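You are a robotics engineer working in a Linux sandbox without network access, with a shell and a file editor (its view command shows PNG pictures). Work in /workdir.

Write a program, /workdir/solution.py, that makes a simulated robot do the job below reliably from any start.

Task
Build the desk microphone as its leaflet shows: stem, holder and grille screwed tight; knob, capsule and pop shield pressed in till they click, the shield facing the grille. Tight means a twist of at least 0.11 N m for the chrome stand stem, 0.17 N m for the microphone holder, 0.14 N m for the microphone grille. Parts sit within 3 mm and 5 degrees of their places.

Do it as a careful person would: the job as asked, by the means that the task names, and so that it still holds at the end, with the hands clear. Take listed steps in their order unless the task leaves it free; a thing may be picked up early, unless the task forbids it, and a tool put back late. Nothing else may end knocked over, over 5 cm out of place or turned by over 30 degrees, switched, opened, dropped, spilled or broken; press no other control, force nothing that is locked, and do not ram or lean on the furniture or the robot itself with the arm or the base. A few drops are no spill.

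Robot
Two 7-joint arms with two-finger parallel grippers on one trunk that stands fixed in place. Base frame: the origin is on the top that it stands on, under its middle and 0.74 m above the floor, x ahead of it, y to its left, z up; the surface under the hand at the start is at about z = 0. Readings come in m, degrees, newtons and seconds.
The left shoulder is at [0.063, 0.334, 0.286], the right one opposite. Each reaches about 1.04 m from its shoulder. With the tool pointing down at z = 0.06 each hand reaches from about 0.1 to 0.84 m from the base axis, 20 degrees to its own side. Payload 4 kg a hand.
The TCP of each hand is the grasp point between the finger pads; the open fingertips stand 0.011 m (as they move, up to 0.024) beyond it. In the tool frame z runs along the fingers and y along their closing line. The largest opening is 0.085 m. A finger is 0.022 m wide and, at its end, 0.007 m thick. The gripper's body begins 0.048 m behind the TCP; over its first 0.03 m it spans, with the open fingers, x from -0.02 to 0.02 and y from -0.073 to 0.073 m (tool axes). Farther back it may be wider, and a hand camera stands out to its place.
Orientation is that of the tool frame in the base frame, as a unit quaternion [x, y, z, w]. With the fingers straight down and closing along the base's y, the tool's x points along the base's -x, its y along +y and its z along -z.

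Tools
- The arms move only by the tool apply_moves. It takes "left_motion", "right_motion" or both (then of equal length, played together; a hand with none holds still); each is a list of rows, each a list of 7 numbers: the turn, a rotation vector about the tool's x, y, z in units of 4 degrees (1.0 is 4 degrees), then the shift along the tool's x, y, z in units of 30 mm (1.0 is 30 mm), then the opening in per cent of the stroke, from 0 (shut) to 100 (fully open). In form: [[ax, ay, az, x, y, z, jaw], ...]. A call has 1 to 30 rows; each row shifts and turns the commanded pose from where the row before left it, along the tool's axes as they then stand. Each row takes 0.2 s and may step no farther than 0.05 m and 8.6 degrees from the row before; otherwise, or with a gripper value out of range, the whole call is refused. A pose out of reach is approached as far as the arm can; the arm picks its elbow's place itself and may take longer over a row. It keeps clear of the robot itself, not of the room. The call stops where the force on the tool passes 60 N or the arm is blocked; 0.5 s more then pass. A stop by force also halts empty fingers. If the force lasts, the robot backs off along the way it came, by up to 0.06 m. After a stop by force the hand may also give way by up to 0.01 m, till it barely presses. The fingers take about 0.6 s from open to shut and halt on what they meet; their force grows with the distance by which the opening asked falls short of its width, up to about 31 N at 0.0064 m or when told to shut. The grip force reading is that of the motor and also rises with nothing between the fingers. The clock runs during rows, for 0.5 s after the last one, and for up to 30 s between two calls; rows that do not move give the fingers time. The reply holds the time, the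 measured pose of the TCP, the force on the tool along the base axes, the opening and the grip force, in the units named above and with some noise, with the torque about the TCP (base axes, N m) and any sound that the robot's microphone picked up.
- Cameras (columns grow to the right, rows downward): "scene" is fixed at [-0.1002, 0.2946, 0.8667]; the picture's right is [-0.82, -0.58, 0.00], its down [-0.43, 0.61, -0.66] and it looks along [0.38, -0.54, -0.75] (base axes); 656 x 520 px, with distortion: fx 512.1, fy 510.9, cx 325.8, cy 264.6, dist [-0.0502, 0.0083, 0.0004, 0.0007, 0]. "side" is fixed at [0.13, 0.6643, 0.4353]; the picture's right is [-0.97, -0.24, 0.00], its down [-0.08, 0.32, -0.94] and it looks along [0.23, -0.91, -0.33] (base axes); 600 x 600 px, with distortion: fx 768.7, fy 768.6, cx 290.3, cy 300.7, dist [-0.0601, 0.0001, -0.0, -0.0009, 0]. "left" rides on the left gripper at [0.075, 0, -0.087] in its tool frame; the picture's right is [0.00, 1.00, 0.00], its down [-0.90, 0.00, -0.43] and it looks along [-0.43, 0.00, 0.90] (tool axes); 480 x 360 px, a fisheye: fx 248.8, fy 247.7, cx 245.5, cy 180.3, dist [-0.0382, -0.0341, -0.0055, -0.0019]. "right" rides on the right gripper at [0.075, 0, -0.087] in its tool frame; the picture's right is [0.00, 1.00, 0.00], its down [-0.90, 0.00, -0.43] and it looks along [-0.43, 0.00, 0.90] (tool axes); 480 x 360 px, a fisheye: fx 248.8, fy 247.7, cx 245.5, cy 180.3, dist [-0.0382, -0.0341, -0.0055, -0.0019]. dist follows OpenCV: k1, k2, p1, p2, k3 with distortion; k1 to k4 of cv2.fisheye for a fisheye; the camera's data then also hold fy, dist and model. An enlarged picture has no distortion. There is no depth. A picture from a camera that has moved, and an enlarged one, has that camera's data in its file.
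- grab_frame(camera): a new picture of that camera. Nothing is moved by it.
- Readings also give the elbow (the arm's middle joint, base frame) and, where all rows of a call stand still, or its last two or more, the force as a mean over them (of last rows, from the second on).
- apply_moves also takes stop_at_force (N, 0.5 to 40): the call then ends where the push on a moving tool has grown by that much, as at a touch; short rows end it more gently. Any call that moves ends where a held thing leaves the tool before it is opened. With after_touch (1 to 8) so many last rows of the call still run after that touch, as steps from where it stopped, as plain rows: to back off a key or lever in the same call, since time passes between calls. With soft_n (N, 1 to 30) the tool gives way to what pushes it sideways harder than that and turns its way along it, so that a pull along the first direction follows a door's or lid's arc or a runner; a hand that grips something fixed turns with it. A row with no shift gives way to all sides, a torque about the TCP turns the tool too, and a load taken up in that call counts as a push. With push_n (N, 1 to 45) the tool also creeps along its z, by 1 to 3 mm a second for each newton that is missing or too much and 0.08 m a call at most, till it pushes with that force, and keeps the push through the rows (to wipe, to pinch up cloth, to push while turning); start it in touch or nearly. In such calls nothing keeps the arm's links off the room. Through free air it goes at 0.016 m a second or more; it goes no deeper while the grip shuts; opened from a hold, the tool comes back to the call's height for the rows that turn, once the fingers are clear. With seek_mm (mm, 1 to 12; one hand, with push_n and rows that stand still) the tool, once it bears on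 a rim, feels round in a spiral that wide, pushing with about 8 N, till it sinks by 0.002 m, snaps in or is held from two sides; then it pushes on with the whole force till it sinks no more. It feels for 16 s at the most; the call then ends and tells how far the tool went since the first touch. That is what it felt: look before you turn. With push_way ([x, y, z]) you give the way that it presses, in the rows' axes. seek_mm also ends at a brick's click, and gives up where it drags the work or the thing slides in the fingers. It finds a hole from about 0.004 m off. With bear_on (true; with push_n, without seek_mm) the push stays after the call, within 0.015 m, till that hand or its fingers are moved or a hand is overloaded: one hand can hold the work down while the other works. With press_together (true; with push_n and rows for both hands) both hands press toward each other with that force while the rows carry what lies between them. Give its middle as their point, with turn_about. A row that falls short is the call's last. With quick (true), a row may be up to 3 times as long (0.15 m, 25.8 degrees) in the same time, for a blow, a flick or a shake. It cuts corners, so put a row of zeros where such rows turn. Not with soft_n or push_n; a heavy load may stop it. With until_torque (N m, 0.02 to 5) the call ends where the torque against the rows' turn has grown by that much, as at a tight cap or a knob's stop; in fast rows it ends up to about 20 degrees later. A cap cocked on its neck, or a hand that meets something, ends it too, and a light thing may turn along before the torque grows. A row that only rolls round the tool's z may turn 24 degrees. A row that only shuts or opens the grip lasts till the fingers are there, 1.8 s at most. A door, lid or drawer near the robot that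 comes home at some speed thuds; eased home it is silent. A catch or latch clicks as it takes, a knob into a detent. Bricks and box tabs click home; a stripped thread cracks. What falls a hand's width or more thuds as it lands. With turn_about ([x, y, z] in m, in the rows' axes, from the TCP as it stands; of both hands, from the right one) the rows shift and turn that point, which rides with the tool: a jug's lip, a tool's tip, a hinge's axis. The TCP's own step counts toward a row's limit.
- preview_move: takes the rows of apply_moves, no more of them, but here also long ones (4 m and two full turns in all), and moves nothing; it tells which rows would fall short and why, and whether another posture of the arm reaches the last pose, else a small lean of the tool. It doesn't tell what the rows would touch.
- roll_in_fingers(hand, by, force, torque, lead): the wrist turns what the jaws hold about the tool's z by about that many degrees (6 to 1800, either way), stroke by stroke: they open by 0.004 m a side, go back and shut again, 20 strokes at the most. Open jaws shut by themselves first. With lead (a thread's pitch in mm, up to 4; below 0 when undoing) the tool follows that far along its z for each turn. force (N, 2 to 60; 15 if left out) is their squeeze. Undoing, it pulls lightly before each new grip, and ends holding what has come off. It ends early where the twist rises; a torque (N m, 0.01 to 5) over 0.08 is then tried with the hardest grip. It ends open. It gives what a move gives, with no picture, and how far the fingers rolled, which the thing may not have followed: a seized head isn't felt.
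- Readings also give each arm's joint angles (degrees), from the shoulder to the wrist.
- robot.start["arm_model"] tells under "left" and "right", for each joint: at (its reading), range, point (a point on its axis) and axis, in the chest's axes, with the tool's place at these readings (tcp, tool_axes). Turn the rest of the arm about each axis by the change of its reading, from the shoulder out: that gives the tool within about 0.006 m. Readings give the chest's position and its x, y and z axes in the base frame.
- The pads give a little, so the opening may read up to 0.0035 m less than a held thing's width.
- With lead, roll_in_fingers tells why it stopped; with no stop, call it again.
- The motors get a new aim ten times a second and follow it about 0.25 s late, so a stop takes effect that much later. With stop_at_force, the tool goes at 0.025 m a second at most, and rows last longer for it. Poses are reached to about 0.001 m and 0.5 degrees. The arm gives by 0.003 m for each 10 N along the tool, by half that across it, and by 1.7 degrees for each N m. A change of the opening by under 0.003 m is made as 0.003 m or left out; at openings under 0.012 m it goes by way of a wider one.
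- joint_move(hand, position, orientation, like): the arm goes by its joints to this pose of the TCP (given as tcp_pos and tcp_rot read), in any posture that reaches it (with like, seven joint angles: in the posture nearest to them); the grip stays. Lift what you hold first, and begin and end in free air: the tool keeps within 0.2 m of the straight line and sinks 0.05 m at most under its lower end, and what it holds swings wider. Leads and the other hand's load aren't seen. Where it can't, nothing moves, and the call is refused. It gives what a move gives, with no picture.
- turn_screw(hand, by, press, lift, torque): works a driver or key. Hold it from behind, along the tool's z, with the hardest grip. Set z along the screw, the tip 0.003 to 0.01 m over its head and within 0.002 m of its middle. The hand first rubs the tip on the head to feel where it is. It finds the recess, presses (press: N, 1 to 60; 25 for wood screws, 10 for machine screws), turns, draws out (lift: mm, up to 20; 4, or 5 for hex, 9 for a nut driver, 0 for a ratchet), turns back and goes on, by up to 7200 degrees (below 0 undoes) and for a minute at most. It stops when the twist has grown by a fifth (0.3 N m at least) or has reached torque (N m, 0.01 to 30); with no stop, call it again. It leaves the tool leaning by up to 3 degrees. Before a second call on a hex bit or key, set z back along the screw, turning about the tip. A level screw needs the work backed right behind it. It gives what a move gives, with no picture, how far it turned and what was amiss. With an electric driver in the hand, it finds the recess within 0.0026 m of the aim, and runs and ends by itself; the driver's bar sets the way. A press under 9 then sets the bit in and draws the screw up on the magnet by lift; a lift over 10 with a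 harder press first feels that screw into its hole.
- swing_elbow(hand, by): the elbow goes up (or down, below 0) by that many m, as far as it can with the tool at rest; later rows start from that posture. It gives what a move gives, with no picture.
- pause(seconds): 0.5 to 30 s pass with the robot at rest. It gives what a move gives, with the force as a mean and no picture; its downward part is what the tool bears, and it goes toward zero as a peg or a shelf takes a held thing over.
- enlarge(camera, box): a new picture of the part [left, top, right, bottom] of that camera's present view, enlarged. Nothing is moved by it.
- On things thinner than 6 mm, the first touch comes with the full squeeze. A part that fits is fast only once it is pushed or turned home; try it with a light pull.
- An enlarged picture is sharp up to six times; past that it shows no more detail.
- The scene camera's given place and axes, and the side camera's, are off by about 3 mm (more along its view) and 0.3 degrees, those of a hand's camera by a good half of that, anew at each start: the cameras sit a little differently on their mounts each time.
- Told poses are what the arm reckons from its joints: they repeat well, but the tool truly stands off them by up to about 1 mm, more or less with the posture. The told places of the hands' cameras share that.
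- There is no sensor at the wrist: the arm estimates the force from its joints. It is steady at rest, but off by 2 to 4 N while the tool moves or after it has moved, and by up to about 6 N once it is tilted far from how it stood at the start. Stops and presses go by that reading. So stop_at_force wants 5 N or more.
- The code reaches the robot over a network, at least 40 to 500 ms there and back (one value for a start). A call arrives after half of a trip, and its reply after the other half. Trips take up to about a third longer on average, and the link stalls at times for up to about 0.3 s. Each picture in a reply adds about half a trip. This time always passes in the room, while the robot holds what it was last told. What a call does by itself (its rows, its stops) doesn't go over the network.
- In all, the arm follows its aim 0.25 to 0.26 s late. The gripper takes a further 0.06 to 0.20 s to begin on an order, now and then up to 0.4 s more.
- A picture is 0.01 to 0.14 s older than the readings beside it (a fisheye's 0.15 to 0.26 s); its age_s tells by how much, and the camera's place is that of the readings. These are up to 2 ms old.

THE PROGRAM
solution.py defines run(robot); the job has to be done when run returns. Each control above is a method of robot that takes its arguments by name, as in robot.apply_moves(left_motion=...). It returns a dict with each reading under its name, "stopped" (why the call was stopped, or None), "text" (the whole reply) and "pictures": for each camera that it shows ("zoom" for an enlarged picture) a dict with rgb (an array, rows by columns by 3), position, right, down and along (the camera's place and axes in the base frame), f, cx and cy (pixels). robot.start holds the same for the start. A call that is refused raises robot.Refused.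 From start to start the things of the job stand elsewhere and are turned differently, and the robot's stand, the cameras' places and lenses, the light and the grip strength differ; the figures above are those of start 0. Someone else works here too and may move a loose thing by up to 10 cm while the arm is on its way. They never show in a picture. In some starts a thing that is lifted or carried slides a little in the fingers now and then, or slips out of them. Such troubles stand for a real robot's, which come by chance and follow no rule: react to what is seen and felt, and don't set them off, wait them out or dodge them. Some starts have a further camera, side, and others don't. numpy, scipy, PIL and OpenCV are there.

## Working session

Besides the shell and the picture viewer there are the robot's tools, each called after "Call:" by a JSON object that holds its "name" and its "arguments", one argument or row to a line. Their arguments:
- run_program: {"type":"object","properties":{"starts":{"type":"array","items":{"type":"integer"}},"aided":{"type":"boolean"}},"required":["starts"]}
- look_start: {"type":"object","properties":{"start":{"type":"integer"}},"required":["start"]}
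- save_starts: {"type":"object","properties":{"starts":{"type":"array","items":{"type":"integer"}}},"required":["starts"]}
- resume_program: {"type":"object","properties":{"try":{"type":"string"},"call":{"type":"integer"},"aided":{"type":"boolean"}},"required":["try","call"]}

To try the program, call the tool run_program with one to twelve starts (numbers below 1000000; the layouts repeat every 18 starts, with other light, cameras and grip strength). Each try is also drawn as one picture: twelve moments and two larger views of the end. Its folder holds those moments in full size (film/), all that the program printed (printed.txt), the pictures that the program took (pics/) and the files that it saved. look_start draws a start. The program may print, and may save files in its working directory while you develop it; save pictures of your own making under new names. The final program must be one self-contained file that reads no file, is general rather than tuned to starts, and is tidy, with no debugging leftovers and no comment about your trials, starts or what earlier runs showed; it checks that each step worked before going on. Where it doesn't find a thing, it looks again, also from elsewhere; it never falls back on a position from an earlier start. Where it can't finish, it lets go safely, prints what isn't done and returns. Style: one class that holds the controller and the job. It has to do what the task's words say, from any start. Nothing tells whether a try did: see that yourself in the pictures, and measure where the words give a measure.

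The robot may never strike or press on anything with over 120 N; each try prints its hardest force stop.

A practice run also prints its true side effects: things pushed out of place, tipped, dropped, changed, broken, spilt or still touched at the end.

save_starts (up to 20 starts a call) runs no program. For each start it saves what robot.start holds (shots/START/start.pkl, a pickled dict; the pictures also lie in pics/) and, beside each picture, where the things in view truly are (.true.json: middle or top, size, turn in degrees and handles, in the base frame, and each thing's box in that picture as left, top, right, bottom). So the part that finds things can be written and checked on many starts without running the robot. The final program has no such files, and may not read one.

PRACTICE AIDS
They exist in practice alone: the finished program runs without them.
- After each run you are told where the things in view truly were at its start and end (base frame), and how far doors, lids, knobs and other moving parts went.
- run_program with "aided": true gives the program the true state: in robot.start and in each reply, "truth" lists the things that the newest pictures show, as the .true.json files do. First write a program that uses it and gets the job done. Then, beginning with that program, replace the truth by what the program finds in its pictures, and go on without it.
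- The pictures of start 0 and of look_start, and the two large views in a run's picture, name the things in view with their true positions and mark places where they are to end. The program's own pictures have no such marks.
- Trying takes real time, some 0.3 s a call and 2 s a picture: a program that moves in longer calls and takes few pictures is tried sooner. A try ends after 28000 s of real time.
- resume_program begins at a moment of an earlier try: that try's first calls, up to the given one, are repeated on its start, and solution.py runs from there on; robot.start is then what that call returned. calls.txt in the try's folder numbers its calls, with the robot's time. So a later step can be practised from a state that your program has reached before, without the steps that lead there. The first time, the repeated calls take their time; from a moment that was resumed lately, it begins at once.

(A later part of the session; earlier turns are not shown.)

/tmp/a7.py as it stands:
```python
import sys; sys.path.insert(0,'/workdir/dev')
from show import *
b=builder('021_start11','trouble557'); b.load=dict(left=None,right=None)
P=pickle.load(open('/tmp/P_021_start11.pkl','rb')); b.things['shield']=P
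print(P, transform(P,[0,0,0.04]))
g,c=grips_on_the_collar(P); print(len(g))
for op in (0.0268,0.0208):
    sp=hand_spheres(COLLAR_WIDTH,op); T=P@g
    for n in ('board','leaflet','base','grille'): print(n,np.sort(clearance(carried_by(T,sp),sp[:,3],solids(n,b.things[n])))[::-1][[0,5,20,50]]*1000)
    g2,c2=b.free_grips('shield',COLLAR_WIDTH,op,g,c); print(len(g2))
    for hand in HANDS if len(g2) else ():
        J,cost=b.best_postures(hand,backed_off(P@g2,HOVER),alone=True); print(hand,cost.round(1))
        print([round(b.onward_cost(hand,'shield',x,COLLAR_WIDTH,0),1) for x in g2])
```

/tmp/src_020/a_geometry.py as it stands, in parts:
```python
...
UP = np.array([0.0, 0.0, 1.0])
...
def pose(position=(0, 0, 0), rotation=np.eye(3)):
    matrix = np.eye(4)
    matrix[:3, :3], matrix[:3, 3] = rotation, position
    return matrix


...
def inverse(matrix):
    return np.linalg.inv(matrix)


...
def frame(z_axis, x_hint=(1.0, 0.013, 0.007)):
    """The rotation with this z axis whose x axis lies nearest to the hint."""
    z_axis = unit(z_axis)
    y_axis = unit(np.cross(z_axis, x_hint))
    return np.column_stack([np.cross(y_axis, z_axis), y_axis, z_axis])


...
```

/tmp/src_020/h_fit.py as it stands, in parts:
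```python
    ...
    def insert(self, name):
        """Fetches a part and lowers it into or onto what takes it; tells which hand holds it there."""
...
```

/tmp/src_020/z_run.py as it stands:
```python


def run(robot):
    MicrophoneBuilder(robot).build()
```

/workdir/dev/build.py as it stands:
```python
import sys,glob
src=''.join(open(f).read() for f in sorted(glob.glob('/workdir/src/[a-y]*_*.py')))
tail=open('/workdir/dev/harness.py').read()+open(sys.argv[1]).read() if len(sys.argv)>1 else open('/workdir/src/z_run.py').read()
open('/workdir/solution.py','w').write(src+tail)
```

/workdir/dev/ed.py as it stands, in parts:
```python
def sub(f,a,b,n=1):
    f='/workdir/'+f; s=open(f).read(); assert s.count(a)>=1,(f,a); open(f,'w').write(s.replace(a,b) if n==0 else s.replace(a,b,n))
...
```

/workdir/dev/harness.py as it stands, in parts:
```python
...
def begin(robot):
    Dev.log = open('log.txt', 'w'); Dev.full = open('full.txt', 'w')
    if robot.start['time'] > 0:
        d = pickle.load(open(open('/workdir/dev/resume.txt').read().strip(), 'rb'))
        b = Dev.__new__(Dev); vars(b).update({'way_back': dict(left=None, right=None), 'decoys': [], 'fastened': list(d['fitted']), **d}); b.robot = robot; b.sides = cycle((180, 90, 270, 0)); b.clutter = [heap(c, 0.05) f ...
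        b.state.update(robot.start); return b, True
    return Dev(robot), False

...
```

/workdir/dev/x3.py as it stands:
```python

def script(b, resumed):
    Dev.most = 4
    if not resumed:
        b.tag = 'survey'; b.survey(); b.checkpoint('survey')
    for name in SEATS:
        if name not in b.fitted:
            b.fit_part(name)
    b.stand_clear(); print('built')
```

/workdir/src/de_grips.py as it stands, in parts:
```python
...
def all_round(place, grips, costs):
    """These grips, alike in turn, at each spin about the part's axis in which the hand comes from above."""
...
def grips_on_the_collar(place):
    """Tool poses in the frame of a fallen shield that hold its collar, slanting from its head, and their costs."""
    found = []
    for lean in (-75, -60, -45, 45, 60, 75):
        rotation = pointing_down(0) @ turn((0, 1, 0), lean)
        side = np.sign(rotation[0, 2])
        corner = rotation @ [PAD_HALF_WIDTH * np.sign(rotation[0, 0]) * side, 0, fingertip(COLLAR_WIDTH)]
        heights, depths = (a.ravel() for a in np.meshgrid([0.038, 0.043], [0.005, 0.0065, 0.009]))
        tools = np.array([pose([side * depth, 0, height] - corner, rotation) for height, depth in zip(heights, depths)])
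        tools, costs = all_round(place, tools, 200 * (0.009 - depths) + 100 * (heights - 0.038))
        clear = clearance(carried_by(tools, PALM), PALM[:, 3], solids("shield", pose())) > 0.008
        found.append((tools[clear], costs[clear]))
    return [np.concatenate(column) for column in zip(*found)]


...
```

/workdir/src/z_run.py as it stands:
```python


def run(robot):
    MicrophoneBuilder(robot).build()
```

```bash
cd /workdir; cat src/g_handle.py
```

```text
    # ------------------------------------------------------------ picking up and setting down

    def free_grips(self, name, width, opening, grips, costs):
        """The cheapest of these grips for each way of pointing that the things round the part leave room for."""
        obstacles, spheres = self.obstacles("left", name, alone=True), hand_spheres(width, opening)
        tools, fingers = self.things[name] @ grips, slice(len(PALM), None)
        centres = carried_by(tools, spheres)
        room = np.minimum(clearance(centres[:, fingers], spheres[fingers, 3], obstacles),
                          clearance(centres[:, :len(PALM)], PALM[:, 3], obstacles) - 0.005)
        costs = np.where(room > 0.001, costs + 300 * np.maximum(0.004 - room, 0) + 30 * np.maximum(0.02 - room, 0), np.inf)
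        order = np.argsort(costs)[:np.isfinite(costs).sum()]
        order = order[np.sort(np.unique(grips[order, :3, :3].round(3).reshape(-1, 9) + 0.0, axis=0, return_index=True)[1])]
        for distance, least in ((0.015, 0.001), (0.035, 0.004), (HOVER, 0.006)):
            order = order[clearance(carried_by(backed_off(tools[order], distance), spheres), spheres[:, 3], obstacles) > least]
        return grips[order[:60]], costs[order[:60]]

    def free_spots(self, hand, name, near):
        """Level places with room round them and over them, the handiest for this hand first."""
        ys = self.things["board"][1, 3] + np.arange(-0.42, 0.43, 0.02)
        grid = np.stack(np.meshgrid(np.arange(0.15, 0.48, 0.02), ys, [0.0]), -1).reshape(-1, 3)
        grid[:, 2] = self.ground(grid)
        level = (self.ground(grid[:, None] + (MODELS[name].size + 0.008) * CIRCLE) == grid[:, 2:]).all(1)
        others = self.obstacles(hand, name, "board", alone=True)[1:] + solids("board", self.things["board"])[1:]
        room = clearance(grid[:, None] + np.outer([0.012, 0.05, 0.13, 0.22], UP), np.array([0.045, 0.045, 0.07, 0.07]), others)
        aways = {side: np.linalg.norm((grid - arm.point[0])[:, :2], axis=1) for side, arm in self.arms.items()}
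        usable = level & (room > 0) & np.any([(away > 0.28) & (away < 0.68) for away in aways.values()], 0)
        cost = (30 * (0.06 - room) + 1.5 * np.linalg.norm(grid - near, axis=1) + 10 * np.maximum(aways[hand] - 0.6, 0)
                + 2 * np.linalg.norm(grid - self.things["base"][:3, 3], axis=1))
        spots = []
        for spot in grid[usable][np.argsort(cost[usable])]:
            if len(spots) < 10 and all(np.linalg.norm(spot - other) > 0.06 for other in spots):
                spots.append(spot)
        return spots

    def places_to_set(self, hand, name, grip, width, tilt, near):
        """Poses of a part at which this hand can set it down from a grip at a tilt, and their costs; the best first."""
        rotation = frame(standing_way(grip, tilt), (0.01, 1, 0.02)).T
        spots = self.free_spots(hand, name, near)
        require(spots, f"there is no free spot for the {name}")
        places = np.array([resting(name, turn(UP, way) @ rotation, spot) for spot in spots for way in range(0, 360, 20)])
        spheres = hand_spheres(width + FINGER_ROOM)
        others = self.obstacles(hand, name, "board", alone=True)[1:] + solids("board", self.things["board"])[1:]
        room = clearance(carried_by(places @ grip, spheres), spheres[:, 3], others)
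        cost = np.repeat(np.arange(len(spots)) * 0.15, 18) + np.where(room > 0.015, 30 * (0.06 - room), np.inf)
        cost += self.best_postures(hand, places @ grip, alone=True)[1]
        if tilt == 90:
            next_grip = pose(MODELS[name].middle, pointing_down(0)) @ pose(rotation=turn((0, 1, 0), 45))
            tools = np.array([pose(place[:3, 3], frame(place[:3, 2], -UP)) @ next_grip for place in places])
            room = clearance(carried_by(tools, PALM), PALM[:, 3], others)
            cost += np.where(room > 0.02, np.minimum(*[self.best_postures(side, tools, alone=True)[1] for side in HANDS]), np.inf)
        order = np.argsort(cost)[:np.isfinite(cost).sum()]
        return places[order], cost[order]

    def spins_on_seat(self, hand, name, grip, width, tilt):
        """The turns about its axis that a part may have on its seat, and their costs for this hand and grip."""
        ways = np.arange(0, 360, 15)
        if name == "shield":
            ways = ways[np.abs(wrapped(2 * ways)) <= (0 if tilt is None else 120)]
        spins = np.array([pose(rotation=turn(UP, way)) for way in ways])
        tools, spheres = self.seat(name) @ spins @ grip, hand_spheres(width + FINGER_ROOM)
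        others = self.obstacles(hand, name, *(["base", *self.fitted] if name in SHAPES else []), alone=True)
        room = clearance(carried_by(tools, spheres), spheres[:, 3], others)
        joints, costs = self.best_postures(hand, tools, alone=True)
        costs += np.where(room > 0.003, 60 * (0.06 - room) + np.abs(joints[:, 6] + 40) / 60, np.inf)
        return spins, costs + 5 * (name == "shield" and tilt is None) * (ways > 0)

    def onward_cost(self, hand, name, grip, width, tilt):
        """What it costs this hand to take a part in this grip to where it goes next."""
        if tilt is None or name == "shield":
            return self.spins_on_seat(hand, name, grip, width, tilt)[1].min()
        return self.places_to_set(hand, name, grip, width, tilt, self.things[name][:3, 3])[1].min(initial=np.inf)

    def plan_pick(self, name, choices):
        """Ways to take a part with one of these sets of grips: hand, grip, posture over it, and where it goes next."""
        place = self.things[name]
        for (tilt, width, grips, costs), finger_room in ((c, room) for c in choices for room in (FINGER_ROOM, FINGER_ROOM / 2)):
            opening = min(width + finger_room, FULL_OPENING)
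            grips, costs = self.free_grips(name, width, opening, grips, costs) if len(grips) else (grips, costs)
            options = []
            for hand in HANDS if len(grips) else ():
                joints, cost = self.best_postures(hand, backed_off(place @ grips, HOVER), alone=True)
                below, reached = solve_joints(self.arms[hand], place @ grips, joints)
                cost += costs + np.where(reached, strain(self.arms[hand], below), np.inf)
                cost += 4 * (name == "grille" and tilt is None and hand == STEADYING_HAND)
                options += [(cost[k] + self.onward_cost(hand, name, grips[k], width, tilt) / 2, hand, grips[k], joints[k])
                            for k in np.argsort(cost)[:8] if np.isfinite(cost[k])]
            for cost, hand, grip, joints in sorted(options, key=score):
                if np.isfinite(cost):
                    yield SimpleNamespace(hand=hand, grip=grip, joints=joints, width=width, opening=opening, tilt=tilt)

    def pick(self, name, choices):
        """Closes a hand on a part with one of these sets of grips; tells which hand."""
        for plan in self.plan_pick(name, choices):
            self.use(plan.hand)
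            self.set_jaws(plan.hand, plan.opening)
            if self.travel(plan.hand, backed_off(self.things[name] @ plan.grip, HOVER), plan.joints):
                self.take(name, plan)
                return plan.hand
        require(False, f"no hand finds room round the {name}")

    def take(self, name, plan):
        """From over a part: looks once more, goes down and closes the pads on it."""
        hand, place = plan.hand, self.things[name]
        model = MODELS["collar" if plan.width == COLLAR_WIDTH else name]
        views = [self.shoot(hand, transform(place, model.middle), model.size + 0.012, self.built())]
        place = fit(model, place, views, (0.0015, 0.0015, 0.0002, 0.002, 0.002, 0.01), coarsest=0.0003)
        require(likeness(model, place, views) > LIKELY, f"the {name} is no longer where it was")
        tool = place @ plan.grip
        self.line(hand, backed_off(tool, HOVER))
        self.way_back[hand] = plan.opening, backed_off(tool, HOVER)
        require(self.line(hand, tool, stop_at_force=8), f"the fingers met something on their way round the {name}")
        self.trim(hand, tool)
        held = squeezed(name, inverse(self.tool(hand)) @ place)
        self.set_jaws(hand, 0)
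        self.settle()
        require(-0.005 < self.width(hand) - plan.width < 0.003, f"the pads did not close on the {name}")
        self.load[hand] = SimpleNamespace(name=name, place=held, width=plan.width, tilt=plan.tilt, free=False,
                                          thrust=self.upthrust(hand))
        del self.things[name]

    def lift(self, hand, height=HOVER):
        self.load[hand].free, self.way_back[hand] = True, None
        self.line(hand, backed_off(self.aim[hand], height), speed=0.1)

    def holds(self, hand):
        self.settle()
        return self.width(hand) > max(self.load[hand].width - 0.006, 0.002)

    def see_load(self, hand):
        """Sees how the part sits in the fingers now, as it may slide or turn between the pads; tells if that is clear."""
        load, pads, best = self.load[hand], pose(0.013 * UP), (0.0, None)
        require(self.holds(hand), f"the {load.name} slipped out of the fingers")
        model, spread = MODELS[load.name if load.name in SHAPES else "collar"], (0.001, 0.0003, 0.001, 0.003, 0.03, 0.003)
        view = self.shoot(hand, transform(self.tool(hand) @ load.place, model.middle), model.size + 0.02)
        view.carried, down = [], -way_out(view.tool)
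        slips = list(product(np.outer((0, 0.004, 0.008, 0.013, -0.004), down), (0, -8, 8)))
        rare_slips = list(product([view.tool[:3, :3] @ (x, 0, z) for x, z in product(np.arange(-0.012, 0.013, 0.004), repeat=2)],
                                  (0, -12, 12)))
        if load.name == "shield" and load.tilt is None:
            spread, rare_slips = (0.001, 0.001, 1e-4, 1e-4, 1e-4, 1e-4), [(0, swing) for swing in np.arange(-12, 12.1, 0.5)]
            slips = [(0, swing) for swing in np.arange(-5, 5.1, 0.5)]
        for options in (slips, rare_slips):
            for shift, swing in options if best[0] < CERTAIN else ():
                start = shifted(view.tool @ pads @ pose(rotation=turn((0, 1, 0), swing)) @ inverse(pads) @ load.place, shift)
                place = fit(model, start, [view], spread, view.tool[:3, :3])
                best = max(best, (evidence(model, place, [view]) * (0.9 if np.any(shift) or swing else 1), place), key=score)
        if best[0] > SURE:
            load.place = inverse(view.tool) @ best[1]
        return best[0] > SURE

    def withdraw(self, hand):
        """Opens the fingers and takes them back out the way that they came."""
        opening, tool = self.way_back[hand]
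        self.set_jaws(hand, opening)
        self.line(hand, tool, speed=0.08)
        self.way_back[hand] = None

    def let_go(self, hand, place):
        """Leaves the held part where it is, which is at about this pose."""
        load = self.load[hand]
        self.things[load.name], self.load[hand] = place, None
        retreat = backed_off if load.name in SHAPES else drawn_back
        self.way_back[hand] = min(load.width + FINGER_ROOM, FULL_OPENING), retreat(self.aim[hand], HOVER)
        self.withdraw(hand)

    def set_down(self, hand):
        """Sets the held part down at a free spot, at the tilt that its grip was chosen for; the shield in its socket."""
        load = self.load[hand]
        name, grip, tilt = load.name, inverse(load.place), load.tilt or 0
        if name == "shield":
            return self.let_go(hand, self.feed(hand, name))
        places, costs = self.places_to_set(hand, name, grip, load.width, tilt, self.tool(hand)[:3, 3])
        chosen = self.reach(hand, backed_off(places @ grip, 0.04), costs, 0.012) if len(places) else None
        require(chosen is not None, f"there is no free spot for the {name}")
        doubt = 0 if self.see_load(hand) else 0.015
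        grip = inverse(load.place)
        under = overhang(name, grip[None], hand_spheres(load.width, load.width + FINGER_ROOM), tilt)[0]
        tool = shifted(places[chosen] @ grip, max(under + 0.001, 0) * UP)
        self.line(hand, backed_off(tool, 0.03))
        if self.line(hand, shifted(tool, 0.004 * UP), stop_at_force=8):
            self.trim(hand, shifted(tool, 0.004 * UP))
            self.line(hand, shifted(self.aim[hand], -(0.004 + doubt) * UP), speed=0.01, stop_at_force=5)
        self.settle()
        self.let_go(hand, places[chosen])

    def fetch(self, name):
        """Gets a part into a hand, held from above; a part that lies otherwise is first stood up."""
        for _ in range(8):
            if name not in self.things or not self.examine(name):
                self.look_round(name)
                continue
            hand = self.pick(name, grip_choices(name, self.things[name]))
            self.lift(hand)
            require(self.see_load(hand), f"the {name} is not to be seen in the fingers")
            if self.load[hand].tilt is None:
                return hand
            self.set_down(hand)
        require(False, f"the {name} does not come to stand where it can be taken")
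```

```bash
cd /workdir; cat src/h_fit.py
```

```text
    # ------------------------------------------------------------ fitting

    def sight_seat(self, hand, name):
        """Where a part's seat is, as this hand's camera has it from where it stands."""
        on = SEATS[name].on
        model, place = MODELS[on], self.things[on]
        views = [self.shoot(hand, middle_of(on, place), model.size + 0.015, self.built(on))]
        sway = 0.004 if on == "body" else 0.0005
        found = fit(model, place, views, (0.0015, 0.0015, 0.001, sway, sway, 0.01))
        require(evidence(model, found, views) > SURE, f"the {on} is not to be seen where it should be")
        seat = found @ inverse(place) @ self.seat(name)
        if on == "base":
            self.put_base(found)
        return pose(seat[:3, 3], frame(UP, self.things["base"][:3, 0]))

    def bring(self, hand, name):
        """Takes the held part to just over what takes it; tells the pose that it is to have on its seat."""
        load, entry = self.load[hand], SEATS[name].entry
        spins, costs = self.spins_on_seat(hand, name, inverse(load.place), load.width, load.tilt)
        tools = self.seat(name) @ spins @ inverse(load.place)
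        chosen = self.reach(hand, [shifted(tool, (entry + 0.04) * UP) for tool in tools], costs, 0.012)
        require(chosen is not None, f"the {hand} hand cannot bring the {name} over its seat")
        if name == "shield" and load.tilt is None and self.see_load(hand):
            self.gauge_shield(hand)
        require(self.see_load(hand), f"the {name} is not to be seen in the fingers")
        seat = self.sight_seat(hand, name) @ spins[chosen]
        tool = seat @ inverse(load.place)
        pads = finger_spheres(load.width)
        pads = pads[pads[:, 2] > 0]
        under = clearance(carried_by((self.seat(name) @ spins[chosen] @ inverse(load.place))[None], pads), pads[:, 3],
                          self.built() + solids("base", self.things["base"])[:1])
        square = angle_between(load.place[:3, 2], -UP) < 2 and np.hypot(*load.place[:2, 3]) < 0.0015
        require(under[0] > -0.0005 and (square or name not in TIGHT), f"the {name} sits askew in the fingers")
        self.line(hand, shifted(tool, (entry + 0.004) * UP), speed=0.06, stop_at_force=8)
        self.trim(hand, shifted(tool, (entry + 0.004) * UP), 0.0003)
        return seat

    def bear_down(self, hand, force, **options):
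        self.call("apply_moves", **{hand + "_motion": [self.row(hand)] * 6}, push_n=force,
                  push_way=(-self.aim[hand][2, :3]).tolist(), **options)
        self.aim[hand] = self.tool(hand)

    def ease(self, hand):
        """Draws a pushing tool up till its force reads about as it did in free air."""
        for _ in range(4):
            push = self.upthrust(hand) - self.load[hand].thrust
            if push > 4:
                self.call("apply_moves", **{hand + "_motion": [self.row(hand, shift=self.aim[hand][2, :3] * (push - 2) / 2400)]})
        self.aim[hand] = self.tool(hand)

    def rise(self, hand, seat):
        """How high the held part is over its seat."""
        self.settle()
        return (self.tool(hand) @ self.load[hand].place - seat)[2, 3]

    def lower(self, hand, seat):
        self.load[hand].thrust = self.upthrust(hand)
        self.line(hand, shifted(self.aim[hand], -(self.rise(hand, seat) + 0.003) * UP), speed=0.012, stop_at_force=5)

    def gauge_shield(self, hand):
        """Touches the base with the shield's foot, which the camera cannot see, to learn how far down it hangs."""
        load, start = self.load[hand], self.aim[hand]
        beside = self.things["base"] @ pose(SOCKET_AT + [0, 0.014, 0])
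        self.line(hand, shifted(start, (beside - self.tool(hand) @ load.place)[:3, 3] + 0.02 * UP), speed=0.06)
        self.lower(hand, shifted(beside, -0.012 * UP))
        load.place = load.place @ pose(-self.rise(hand, beside) * UP)
        self.line(hand, start, speed=0.06)

    def enter(self, hand, name, seat):
        """Lowers the held part to where its thread or catch bears it, feeling for the way where it sticks."""
        def deep():
            return "snap" in self.heard or self.rise(hand, seat) < SEATS[name].catch + 0.0013

        self.lower(hand, seat)
        for force in (10, 14):
            if not deep():
                self.bear_down(hand, force, seek_mm=3)
                self.ease(hand)
        return deep() or (self.see_load(hand) and deep())

    def press(self, hand, name):
        for force in (12, 18, 24, 30, 36):
            if "snap" not in self.heard:
                self.bear_down(hand, force)
        self.ease(hand)
        require("snap" in self.heard, f"the {name} does not click in")

    def hold_body(self, hand, screwing):
        """Takes the body from the side, under the other hand, so that it cannot spin along with the grille."""
        body, spheres, arm = self.things["body"], hand_spheres(WIDE_OF_BODY, GRIPS["body"].width), self.arms[hand]
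        tools, costs = grips_on_the_waist(body)
        turning = hand_spheres(GRIPS["grille"].width + FINGER_ROOM)
        swept = [cylinder(*transform(self.tool(screwing), np.outer([z - radius, z + radius], UP)), np.hypot(x, y) + radius)
                 for x, y, z, radius in turning if radius]
        obstacles = self.obstacles(hand, "body", alone=True) + swept
        for distance in np.linspace(0, SIDE_APPROACH, 6):
            room = clearance(carried_by(drawn_back(tools, distance), spheres), spheres[:, 3], obstacles)
            costs = costs + np.where(room > 0.003, 20 * np.maximum(0.02 - room, 0), np.inf)
        tools, costs = tools[np.isfinite(costs)], costs[np.isfinite(costs)]
        joints, reachable = self.best_postures(hand, drawn_back(tools, SIDE_APPROACH))
        for distance in np.linspace(SIDE_APPROACH, 0, 5)[1:]:
            joints, reached = solve_joints(arm, drawn_back(tools, distance), joints)
            clear = self.room(hand, joints, PALM, self.obstacles(hand))[1] > 0.015
            costs += np.where(reached & clear, strain(arm, joints) / 4, np.inf)
        self.set_jaws(hand, WIDE_OF_BODY)
        chosen = self.reach(hand, drawn_back(tools, SIDE_APPROACH), costs, 0.015)
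        require(chosen is not None, f"the {hand} hand finds no way to the body")
        self.way_back[hand] = WIDE_OF_BODY, self.aim[hand]
        tool = tools[chosen]
        self.line(hand, drawn_back(tool, 0.05), speed=0.08)
        views = [self.shoot(hand, middle_of("body", body), 0.07, self.built("body"))]
        found = fit(MODELS["body"], body, views, (0.0003, 0.0015, 0.0003, 1e-4, 1e-4, 1e-4), frame(UP, tool[:3, 2]))
        tool = shifted(tool, (found - body)[:3, 3] * [1, 1, 0])
        self.line(hand, drawn_back(tool, 0.05))
        require(self.line(hand, tool, stop_at_force=8), "the fingers met something on their way round the body")
        self.trim(hand, tool)
        self.set_jaws(hand, 0)
        self.settle()
        require(abs(self.width(hand) - GRIPS["body"].width) < 0.004, "the pads did not close on the body")

    def screw(self, hand, name):
        """Rolls a part down its thread till the twist is well over what the task asks."""
        helper = HANDS[hand == "left"]
        self.ease(hand)
        for bout in range(3):
            if name == "grille" and bout == 1:
                self.hold_body(helper, hand)
            stop = self.call("roll_in_fingers", hand=hand, by=720, lead=PITCH_MM, force=15, torque=1.45 * TIGHT[name])["stopped"]
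            self.aim[hand] = self.tool(hand)
            if stop:
                break
        require("torque asked for" in (stop or ""), f"the {name} does not come tight")
        if self.way_back[helper]:
            self.withdraw(helper)

    def feed(self, hand, name):
        """Lowers the held part into or onto what takes it; tells the pose that it is to have there."""
        for _ in range(2 if name in SHAPES else 4):
            seat = self.bring(hand, name)
            if self.enter(hand, name, seat):
                self.load[hand].free = False
                return seat
            self.lift(hand, SEATS[name].entry + 0.04 - self.rise(hand, seat))
        require(False, f"the {name} does not find its way in")

    def fasten(self, hand, name):
        if name in CLICKING:
            self.press(hand, name)
        elif name in TIGHT:
            self.screw(hand, name)
        else:
            self.ease(hand)
        self.fastened.append(name)
        self.let_go(hand, self.seat(name))

    def empty_hands(self):
        """Leaves both hands empty and drawn back, whatever they were about."""
        for hand in sorted(HANDS, key=lambda hand: bool(self.load[hand])):
            load, self.aim[hand] = self.load[hand], self.tool(hand)
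            if load and not self.holds(hand):
                self.load[hand] = None
                if self.tool(hand)[2, 3] < TALLEST_THING:
                    self.way_back[hand] = self.width(hand), backed_off(self.aim[hand], HOVER)
            elif load and load.free:
                self.lift(hand, 0.04)
                self.set_down(hand)
            elif load:
                self.let_go(hand, self.tool(hand) @ load.place)
            if self.way_back[hand]:
                self.withdraw(hand)

    def advance(self, name, place):
        """Does what is still to do for a part that was seen at this pose on its seat, or not there at all."""
        rise, fast = np.inf, name in self.fastened
        if place is not None:
            offset = middle_of(name, place) - middle_of(name, self.seat(name))
            faces = name in SHAPES or abs(angle_between(place[:3, 1], self.seat(name)[:3, 0]) - 90) < 4
            if faces and np.hypot(*offset[:2]) < 0.003 + MODELS[name].size / 40 and angle_between(place[:3, 2], UP) < 4:
                rise = offset[2]
        if fast and rise < 0.0025:
            self.fitted.append(name)
            self.things[name] = self.seat(name)
        elif rise < SEATS[name].catch + 0.002 or (fast and place is not None and name in (*TIGHT, *CLICKING)):
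            self.fasten(self.pick(name, [(None, GRIPS[name].width, *grips_from_above(name))]), name)
        else:
            self.heard, self.fastened = "", list(self.fitted)
            hand = self.fetch(name)
            self.feed(hand, name)
            self.fasten(hand, name)

    def fit_part(self, name):
        """Works on a part till it is fast and is seen on its seat; after any trouble it looks at everything anew."""
        troubled = False
        for attempt in range(10):
            try:
                if troubled:
                    self.empty_hands()
                    self.look_round()
                    troubled = False
                self.advance(name, self.find_on_seat(name) if attempt else None)
            except (RuntimeError, self.robot.Refused) as trouble:
                print(f"Trouble with the {name}: {trouble}.")
                troubled = True
            if name in self.fitted:
                return
        require(False, f"the {name} could not be fitted")
```

```bash
cd /workdir; cat dev/ed.py; python3 - <<'E'
import sys; sys.path.insert(0,'/workdir/dev')
p='/workdir/src/de_grips.py'; s=open(p).read()
s=s.replace('''slanting from its head, and their costs."""
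    found = []
''','''slanting from its head, and their costs."""
    found, level = [], pose(place[:3, 3], frame(place[:3, 2], UP))
''')
s=s.replace('''[0.038, 0.043], [0.005, 0.0065, 0.009]))''','''[0.038, 0.043], [0.0035, 0.005, 0.0065, 0.009]))''')
s=s.replace('''        tools, costs = all_round(place, tools, 200 * (0.009 - depths) + 100 * (heights - 0.038))
''','''        tools, costs = all_round(level, tools, 200 * (0.009 - depths) + 100 * (heights - 0.038))
        tools = inverse(place) @ level @ tools
''')
open(p,'w').write(s)
E
python3 dev/build.py dev/x3.py; python3 /tmp/a7.py
```

```text
def sub(f,a,b,n=1):
    f='/workdir/'+f; s=open(f).read(); assert s.count(a)>=1,(f,a); open(f,'w').write(s.replace(a,b) if n==0 else s.replace(a,b,n))
def cut(f,start,end,new):
    f='/workdir/'+f; s=open(f).read(); i=s.index(start); j=s.index(end,i) if end else len(s); open(f,'w').write(s[:i]+new+s[j:])
[[ 0.144  0.924  0.353  0.397]
 [-0.043 -0.351  0.936 -0.278]
 [ 0.989 -0.15  -0.011  0.018]
 [ 0.     0.     0.     1.   ]] [ 0.411 -0.241  0.018]
210
board [ 2.302  2.302  0.747 -2.441]
leaflet [60. 60. 60. 60.]
base [60. 60. 60. 60.]
grille [60. 60. 60. 60.]
6
left [0.6 0.5 0.6 0.4 0.6 0.4]
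[np.float64(inf), np.float64(6.0), np.float64(4.9), np.float64(5.0), np.float64(4.8), np.float64(4.8)]
right [1.  0.2 0.9 0.2 1.  0.2]
[np.float64(inf), np.float64(5.4), np.float64(4.5), np.float64(4.8), np.float64(4.3), np.float64(4.6)]
board [ 2.302  2.302  0.747 -2.013]
leaflet [60. 60. 60. 60.]
base [60. 60. 60. 60.]
grille [60. 60. 60. 60.]
6
left [0.6 0.5 0.6 0.4 0.6 0.4]
[np.float64(inf), np.float64(6.0), np.float64(4.9), np.float64(5.0), np.float64(4.8), np.float64(4.8)]
right [1.  0.2 0.9 0.2 1.  0.2]
[np.float64(inf), np.float64(5.4), np.float64(4.5), np.float64(4.8), np.float64(4.3), np.float64(4.6)]
```

```bash
cd /workdir; python3 - <<'E'
import sys; sys.path.insert(0,'/workdir/dev')
from ed import *
sub('dev/harness.py',"open(open('/workdir/dev/resume.txt').read().strip(), 'rb')","open([l for l in open('/workdir/dev/resume.txt').read().split() if os.getcwd().split('_')[-1] + '/' in l][-1], 'rb')")
E
printf '/workdir/runs/021_start11/ck_trouble557.pkl\n/workdir/runs/021_start10/ck_trouble130.pkl\n' > dev/resume.txt; python3 dev/build.py dev/x3.py; grep -n "ck trouble" runs/021_start1[01]/log.txt; ls runs | tail -3
```

```text
runs/021_start10/log.txt:10:[130 285s] ck trouble130
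runs/021_start10/log.txt:16:[268 571s] ck trouble268
runs/021_start10/log.txt:22:[407 866s] ck trouble407
runs/021_start10/log.txt:28:[545 1169s] ck trouble545
runs/021_start10/log.txt:34:[684 1461s] ck trouble684
runs/021_start11/log.txt:101:[557 1132s] ck trouble557
runs/021_start11/log.txt:110:[726 1389s] ck trouble726
runs/021_start11/log.txt:116:[863 1604s] ck trouble863
runs/021_start11/log.txt:122:[1002 1808s] ck trouble1002
runs/021_start11/log.txt:128:[1134 2020s] ck trouble1134
021_start7
021_start8
021_start9
```

Call:
{"name": "resume_program", "arguments": {
  "try": "021_start11",
  "call": 557
}}

```text
start 11: the program ran to its end; ended at 1420 s after 186 calls; force stops 0; side effects: none; picture: runs/022_start11/film.png
truly, at the start (base frame, m): teal microphone body middle [0.183, -0.023, 0.047], turned -134.0 degrees; orange channel ring middle [0.124, 0.069, 0.006], turned 84.0 degrees; chrome stand stem middle [0.337, 0.124, 0.022], turned 81.0 degrees; microphone holder middle [0.236, 0.221, 0.035], turned 71.0 degrees; gold capsule middle [0.317, -0.241, 0.026], turned -90.0 degrees; microphone grille middle [0.227, -0.262, 0.033], turned -167.0 degrees; orange gain knob middle [0.461, -0.244, 0.009], turned 94.0 degrees; pop shield middle [0.377, -0.282, 0.129], turned -90.0 degrees; microphone base middle [0.335, -0.05, 0.028], turned -90.0 degrees; microphone board middle [0.32, -0.05, 0.013], turned -90.0 degrees; microphone leaflet middle [0.6, -0.071, 0.133], turned -90.0 degrees
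truly, at the end (base frame, m): teal microphone body middle [0.336, -0.05, 0.15], turned 51.0 degrees; orange channel ring middle [0.336, -0.05, 0.139], turned 75.0 degrees; chrome stand stem middle [0.335, -0.05, 0.064], turned -100.0 degrees; microphone holder middle [0.335, -0.05, 0.11], turned 68.0 degrees; gold capsule middle [0.336, -0.05, 0.202], turned -4.0 degrees; microphone grille middle [0.336, -0.05, 0.214], turned -48.0 degrees; orange gain knob middle [0.295, -0.102, 0.043], turned 48.0 degrees; pop shield middle [0.273, -0.049, 0.135], turned 89.0 degrees
built
```

```bash
cd /workdir; ls runs | tail -3; cut -c1-230 runs/022_start11/log.txt
```

```text
021_start8
021_start9
022_start11
[557 1132s] look_round shield
[596 1185s] found {'shield': [438, -170, 17]}
[605 1204s] examine shield True seen 0.52 [ 438.18 -171.31   14.74] tilt 93.5 
[607 1212s] take shield left 0 slant 34 w 15/27
[618 1223s] load shield seen 0.54 foot [24.24 -0.06 40.03] axis [-49.02   0.01] moved 0.89 mm 1.2 deg w 15.0
[626 1237s] load shield seen 0.59 foot [24.48 -0.04 39.39] axis [-48.8    0.02] moved 0.69 mm 0.4 deg w 15.0
[627 1237s] seat shield [-0.44 -1.86 -0.29] seen 0.60
[634 1245s] ck shieldover
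[636 1249s] apply_moves {'stop_at_force': 5}  STOP: stopped in row 9 (left hand): the force on the tool changed by as much as was asked []
[637 1250s] entered True [-0.54  0.02  0.57] [0.5, -1.2, -1.2]
[650 1269s] examine shield True seen 0.58 [273.97 -50.23 136.02] tilt 0.1 
[653 1274s] take shield left None slant 0 w 6/18
[670 1291s] load shield seen 0.65 foot [ -0.51  -0.82 235.97] axis [0.06 0.  ] moved 0.88 mm 0.0 deg w 6.1
[678 1304s] load shield seen 0.59 foot [ -0.41  -0.81 235.97] axis [0.06 0.  ] moved 0.10 mm 0.0 deg w 6.1
[681 1310s] apply_moves {'stop_at_force': 5}  STOP: stopped in row 11 (left hand): the force on the tool changed by as much as was asked []
[685 1313s] load shield seen 0.59 foot [ -0.49  -0.87 236.6 ] axis [0.06 0.  ] moved 0.10 mm 0.0 deg w 6.1
[686 1313s] seat shield [0.46 0.11 0.09] seen 0.68
[693 1321s] ck shieldover
[695 1324s] apply_moves {'stop_at_force': 5}  STOP: stopped in row 6 (left hand): the force on the tool changed by as much as was asked []
[697 1342s] apply_moves {'push_n': 10, 'seek_mm': 3}  STOP:  []
[697 1342s] bore 10 [-0.14  0.59  7.11] [ 2.41 -0.71  6.61] [-1.5, 0.4, 6.4]
[703 1364s] apply_moves {'push_n': 14, 'seek_mm': 3}  STOP:  []
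[703 1364s] bore 14 [ 2.06 -0.45  6.71] [3.99 0.65 6.12] [-2.5, -1.4, 7.0]
[709 1369s] load shield seen 0.44 foot [  1.29  -3.46 236.61] axis [0.06 0.  ] moved 3.15 mm 0.0 deg w 6.1
[709 1369s] entered False [0.85 2.12 6.62] [-2.1, -1.5, 2.7]
[713 1373s] load shield seen 0.56 foot [  0.31  -1.57 236.62] axis [0.56 0.  ] moved 2.13 mm 0.5 deg w 6.1
[716 1378s] apply_moves {'stop_at_force': 5}  STOP: stopped in row 9 (left hand): the force on the tool changed by as much as was asked []
[720 1382s] load shield seen 0.55 foot [ -0.94  -0.7  242.7 ] axis [0.56 0.  ] moved 1.47 mm 0.0 deg w 6.1
[721 1382s] seat shield [0.11 0.28 0.24] seen 0.70
[723 1385s] ck shieldover
[724 1388s] apply_moves {'stop_at_force': 5}  STOP: stopped in row 9 (left hand): the force on the tool changed by as much as was asked []
[725 1389s] entered True [-0.66  0.37  0.26] [-1.1, -0.6, 0.9]
[726 1390s] bore 12 [-0.66  0.37  0.26] [-0.26  0.07 -0.24] [-1.7, 0.7, 11.7]
[727 1392s] apply_moves {'push_n': 18}  STOP:  ['heard: snap']
[727 1392s] bore 18 [-0.26  0.07 -0.24] [ 0.27 -1.27 -1.14] [-2.0, 1.1, 17.1]
[741 1411s] on seat shield seen 0.58 [-0.1   0.03 -1.37] tilt 0.1 yaw -0.2
[741 1411s] ck shield
[741 1411s] ck trouble741
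```

View /workdir/runs/022_start11/film.png

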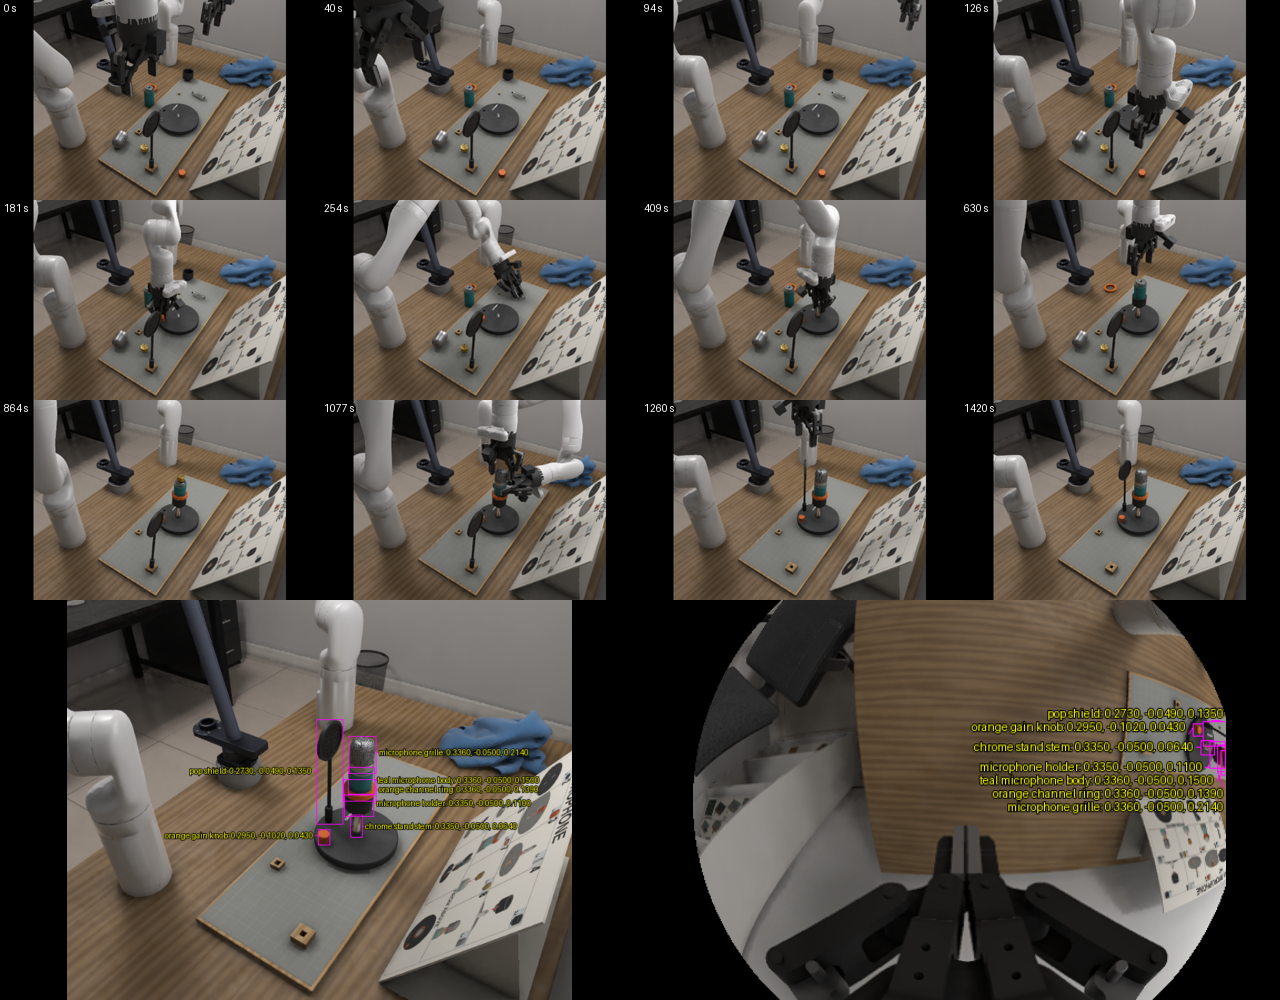

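Call:
{"name": "resume_program", "arguments": {
  "try": "021_start10",
  "call": 130
}}

```text
start 10: the program ran to its end; ended at 3019 s after 1596 calls; force stops 0; side effects: none; picture: runs/023_start10/film.png
truly, at the start (base frame, m): teal microphone body middle [0.256, -0.014, 0.059], turned -11.0 degrees; orange channel ring middle [0.076, -0.217, 0.006], turned -175.0 degrees; chrome stand stem middle [0.421, -0.264, 0.01], turned 171.0 degrees; microphone holder middle [0.126, 0.076, 0.023], turned -115.0 degrees; gold capsule middle [0.178, -0.428, 0.026], turned 53.0 degrees; microphone grille middle [0.171, -0.329, 0.033], turned 58.0 degrees; orange gain knob middle [0.266, -0.48, 0.009], turned 97.0 degrees; pop shield middle [0.327, -0.382, 0.129], turned -90.0 degrees; microphone leaflet middle [0.53, -0.168, 0.133], turned -91.0 degrees; microphone base middle [0.285, -0.15, 0.028], turned -90.0 degrees; microphone board middle [0.27, -0.15, 0.013], turned -90.0 degrees
truly, at the end (base frame, m): teal microphone body middle [0.256, -0.014, 0.059], turned -11.0 degrees; orange channel ring middle [0.076, -0.217, 0.006], turned -175.0 degrees; chrome stand stem middle [0.421, -0.264, 0.01], turned 171.0 degrees; microphone holder middle [0.126, 0.076, 0.023], turned -115.0 degrees; gold capsule middle [0.178, -0.428, 0.026], turned 53.0 degrees; microphone grille middle [0.171, -0.329, 0.033], turned 58.0 degrees; orange gain knob middle [0.429, -0.51, 0.009], turned 86.0 degrees; pop shield middle [0.327, -0.382, 0.129], turned -90.0 degrees; microphone leaflet middle [0.53, -0.168, 0.133], turned -91.0 degrees; microphone base middle [0.285, -0.15, 0.028], turned -90.0 degrees; microphone board middle [0.27, -0.15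, 0.013], turned -90.0 degrees
Trouble with the knob: the knob does not come to stand where it can be taken.
Trouble with the knob: the knob does not come to stand where it can be taken.
Trouble with the knob: the knob does not come to stand where it can be taken.
Trouble with the knob: the knob does not come to stand where it can be taken.
Trouble with the knob: the knob does not come to stand where it can be taken.
KeyError: 'too many troubles'
```

```bash
cd /workdir; cut -c1-260 runs/023_start10/log.txt | head -40; cat dev/show.py; cat /tmp/v.py
```

```text
[130 285s] look_round knob
[175 364s] found {'shield': [327, -383, 127], 'ring': [77, -218, 5], 'body': [257, -14, 58], 'knob': [334, -788, 9], 'capsule': [178, -429, 24], 'holder': [127, 75, 23], 'grille': [171, -330, 31], 'stem': [422, -265, 9]}
[187 393s] examine knob True seen 0.70 [ 333.03 -787.67    8.08] tilt 0.0 
[189 401s] take knob right 0 slant 0 w 22/34
[200 416s] load knob seen 0.79 foot [ 0.15  0.08 27.61] axis [0.22 0.01] moved 0.77 mm 0.4 deg w 21.6
[204 422s] load knob seen 0.78 foot [ 0.23  0.05 27.6 ] axis [0.14 0.02] moved 0.09 mm 0.1 deg w 21.6
[225 454s] examine knob True seen 0.70 [ 368.81 -570.62    7.92] tilt 0.0 
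[227 463s] take knob right 0 slant 0 w 22/34
[238 479s] load knob seen 0.79 foot [ 0.43  0.08 28.06] axis [-0.16 -0.01] moved 0.73 mm 0.1 deg w 21.6
[241 483s] load knob seen 0.79 foot [ 0.43  0.07 28.15] axis [-0.27 -0.01] moved 0.09 mm 0.1 deg w 21.6
[257 509s] examine knob True seen 0.72 [ 349.97 -550.76    8.48] tilt 0.0 
[259 518s] take knob right 0 slant 0 w 22/34
[276 541s] load knob seen 0.78 foot [ 0.12  0.1  28.32] axis [-0.45  0.02] moved 0.99 mm 0.3 deg w 21.6
[279 546s] load knob seen 0.78 foot [ 0.34  0.12 27.84] axis [-0.27  0.05] moved 0.53 mm 0.2 deg w 21.6
[283 553s] apply_moves {'stop_at_force': 5}  STOP: stopped in row 2 (right hand): the force on the tool changed by as much as was asked []
[295 571s] examine knob True seen 0.73 [ 329.79 -550.41    8.33] tilt 0.0 
[297 580s] take knob right 0 slant 0 w 22/34
[314 603s] load knob seen 0.77 foot [-0.28  0.08 28.07] axis [0.14 0.03] moved 0.41 mm 0.2 deg w 22.0
[317 607s] load knob seen 0.77 foot [-0.21  0.05 28.  ] axis [0.14 0.05] moved 0.11 mm 0.0 deg w 22.0
[333 633s] examine knob True seen 0.73 [ 310.35 -550.4     8.17] tilt 0.0 
[335 641s] take knob right 0 slant 0 w 22/34
[352 664s] load knob seen 0.77 foot [ 0.27  0.08 27.93] axis [ 0.28 -0.01] moved 1.06 mm 0.2 deg w 21.6
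[355 669s] load knob seen 0.79 foot [ 0.29  0.07 27.92] axis [ 0.32 -0.01] moved 0.02 mm 0.0 deg w 21.6
[371 694s] examine knob True seen 0.72 [ 309.8  -550.26    8.29] tilt 0.0 
[373 703s] take knob right 0 slant 0 w 22/34
[384 718s] load knob seen 0.79 foot [ 0.34  0.08 28.31] axis [-0.28 -0.02] moved 0.46 mm 0.1 deg w 22.0
[387 723s] load knob seen 0.78 foot [ 0.33  0.07 28.36] axis [-0.31 -0.04] moved 0.05 mm 0.0 deg w 22.0
[403 748s] examine knob True seen 0.70 [ 309.61 -550.91    8.87] tilt 0.0 
[405 757s] take knob right 0 slant 0 w 22/34
[422 780s] load knob seen 0.77 foot [-0.03  0.09 27.95] axis [ 0.38 -0.01] moved 0.38 mm 0.4 deg w 21.6
[425 784s] load knob seen 0.78 foot [-0.09  0.03 28.11] axis [ 0.38 -0.02] moved 0.19 mm 0.0 deg w 21.6
   FAILED: the knob does not come to stand where it can be taken
[432 796s] ck trouble432
[432 796s] look_round None
[463 838s] found {'shield': [327, -383, 128], 'ring': [76, -218, 4], 'body': [256, -15, 59], 'knob': [310, -551, 8], 'capsule': [178, -430, 25], 'holder': [127, 75, 22], 'grille': [164, -324, 32], 'stem': [422, -265, 9]}
[476 881s] on seat knob seen 0.03
[488 909s] examine knob True seen 0.72 [ 309.7  -550.22    8.29] tilt 0.0 
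[490 918s] take knob right 0 slant 0 w 22/34
[501 933s] load knob seen 0.78 foot [ 0.31  0.06 27.86] axis [ 0.37 -0.01] moved 0.49 mm 0.3 deg w 21.6
[504 938s] load knob seen 0.78 foot [ 0.38  0.1  27.82] axis [ 0.23 -0.03] moved 0.08 mm 0.1 deg w 21.6
import pickle, numpy as np, cv2, glob
def load(pat):
    return {int(f.split('start')[1].split('/')[0]):pickle.load(open(f,'rb')) for f in sorted(glob.glob(f'/workdir/runs/{pat}/data.pkl'))}
def mont(ims,n,S,out='/tmp/a.png',labels=None):
    ims=[cv2.resize(i,(S,S),interpolation=cv2.INTER_AREA if i.shape[0]>S else cv2.INTER_CUBIC) for i in ims]
    if labels:
        for i,l in zip(ims,labels): cv2.putText(i,str(l),(3,14),0,0.45,(255,255,0),1)
    while len(ims)%n: ims.append(ims[0]*0)
    cv2.imwrite(out,np.vstack([np.hstack(ims[i:i+n]) for i in range(0,len(ims),n)])[...,::-1])
def src():
    g={}
    exec(compile(''.join(open(f).read() for f in sorted(glob.glob('/workdir/src/[a-y]*_*.py'))),'src','exec'),g); return g
globals().update({k:v for k,v in src().items() if not k.startswith('__')})
np.set_printoptions(precision=3,suppress=True,linewidth=170)
def views(d,*tags,hand=None,err=None):
    out=[SimpleNamespace(**{'carried':[],**v,'blurred':{},'blinds':(),'covered':None}) for v in d['views'] if v['tag'] in tags and hand in(None,v['hand'])]
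    for v in out: v.place=v.told@(err[v.hand] if err else np.eye(4))
    return out
def draw(v,m,place,S=1,spacing=0.001,col=(0,255,0),im=None,crop=None):
    if im is None: im=cv2.resize(v.rgb,None,fx=S,fy=S,interpolation=cv2.INTER_CUBIC)
    P,u,n=outline(m,place,v,spacing)
    for p in (u+0.5)*S-0.5: cv2.circle(im,tuple(np.round(p*16).astype(int)),10,col,-1,cv2.LINE_AA,4)
    if crop:
        c=(project(v,transform(place,m.middle))*S).astype(int); h=int(crop/pixel_size(v,place[:3,3])*S)
        im=cv2.getRectSubPix(im,(2*h,2*h),(float(c[0]),float(c[1])))
    return im
def shots(run,*calls):
    d=pickle.load(open(glob.glob(f'/workdir/runs/{run}*/data.pkl')[0],'rb'))
    out=[SimpleNamespace(**{**v,'blurred':{},'blinds':(),'covered':None,'robot':[]}) for v in d['views'] if not calls or v['call'] in calls]
    for v in out: v.place=v.told@v.err
    return out
def builder(run,ck):
    d=pickle.load(open(glob.glob(f'/workdir/runs/{run}*/ck_{ck}.pkl')[0],'rb')); b=MicrophoneBuilder.__new__(MicrophoneBuilder); vars(b).update({'way_back':dict(left=None,right=None),'decoys':[],'fastened':list(d['fitted']),**d}); b.clutter=[heap(c,0.05) for c in d['cloth']]; return b
import sys; sys.path.insert(0,'/workdir/dev')
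from show import *
run=sys.argv[1]; a=sys.argv[2:]
vs=shots(run)
if len(a)==2 and a[1].startswith('-'): vs=[v for v in vs if int(a[0])<=v.call<=-int(a[1])]
else: vs=[v for v in vs if str(v.call) in a]
n=min(len(vs),4 if len(vs)>6 else 3); mont([v.rgb for v in vs],n,1200//max(n,3),labels=[v.call for v in vs]); print(len(vs))
```

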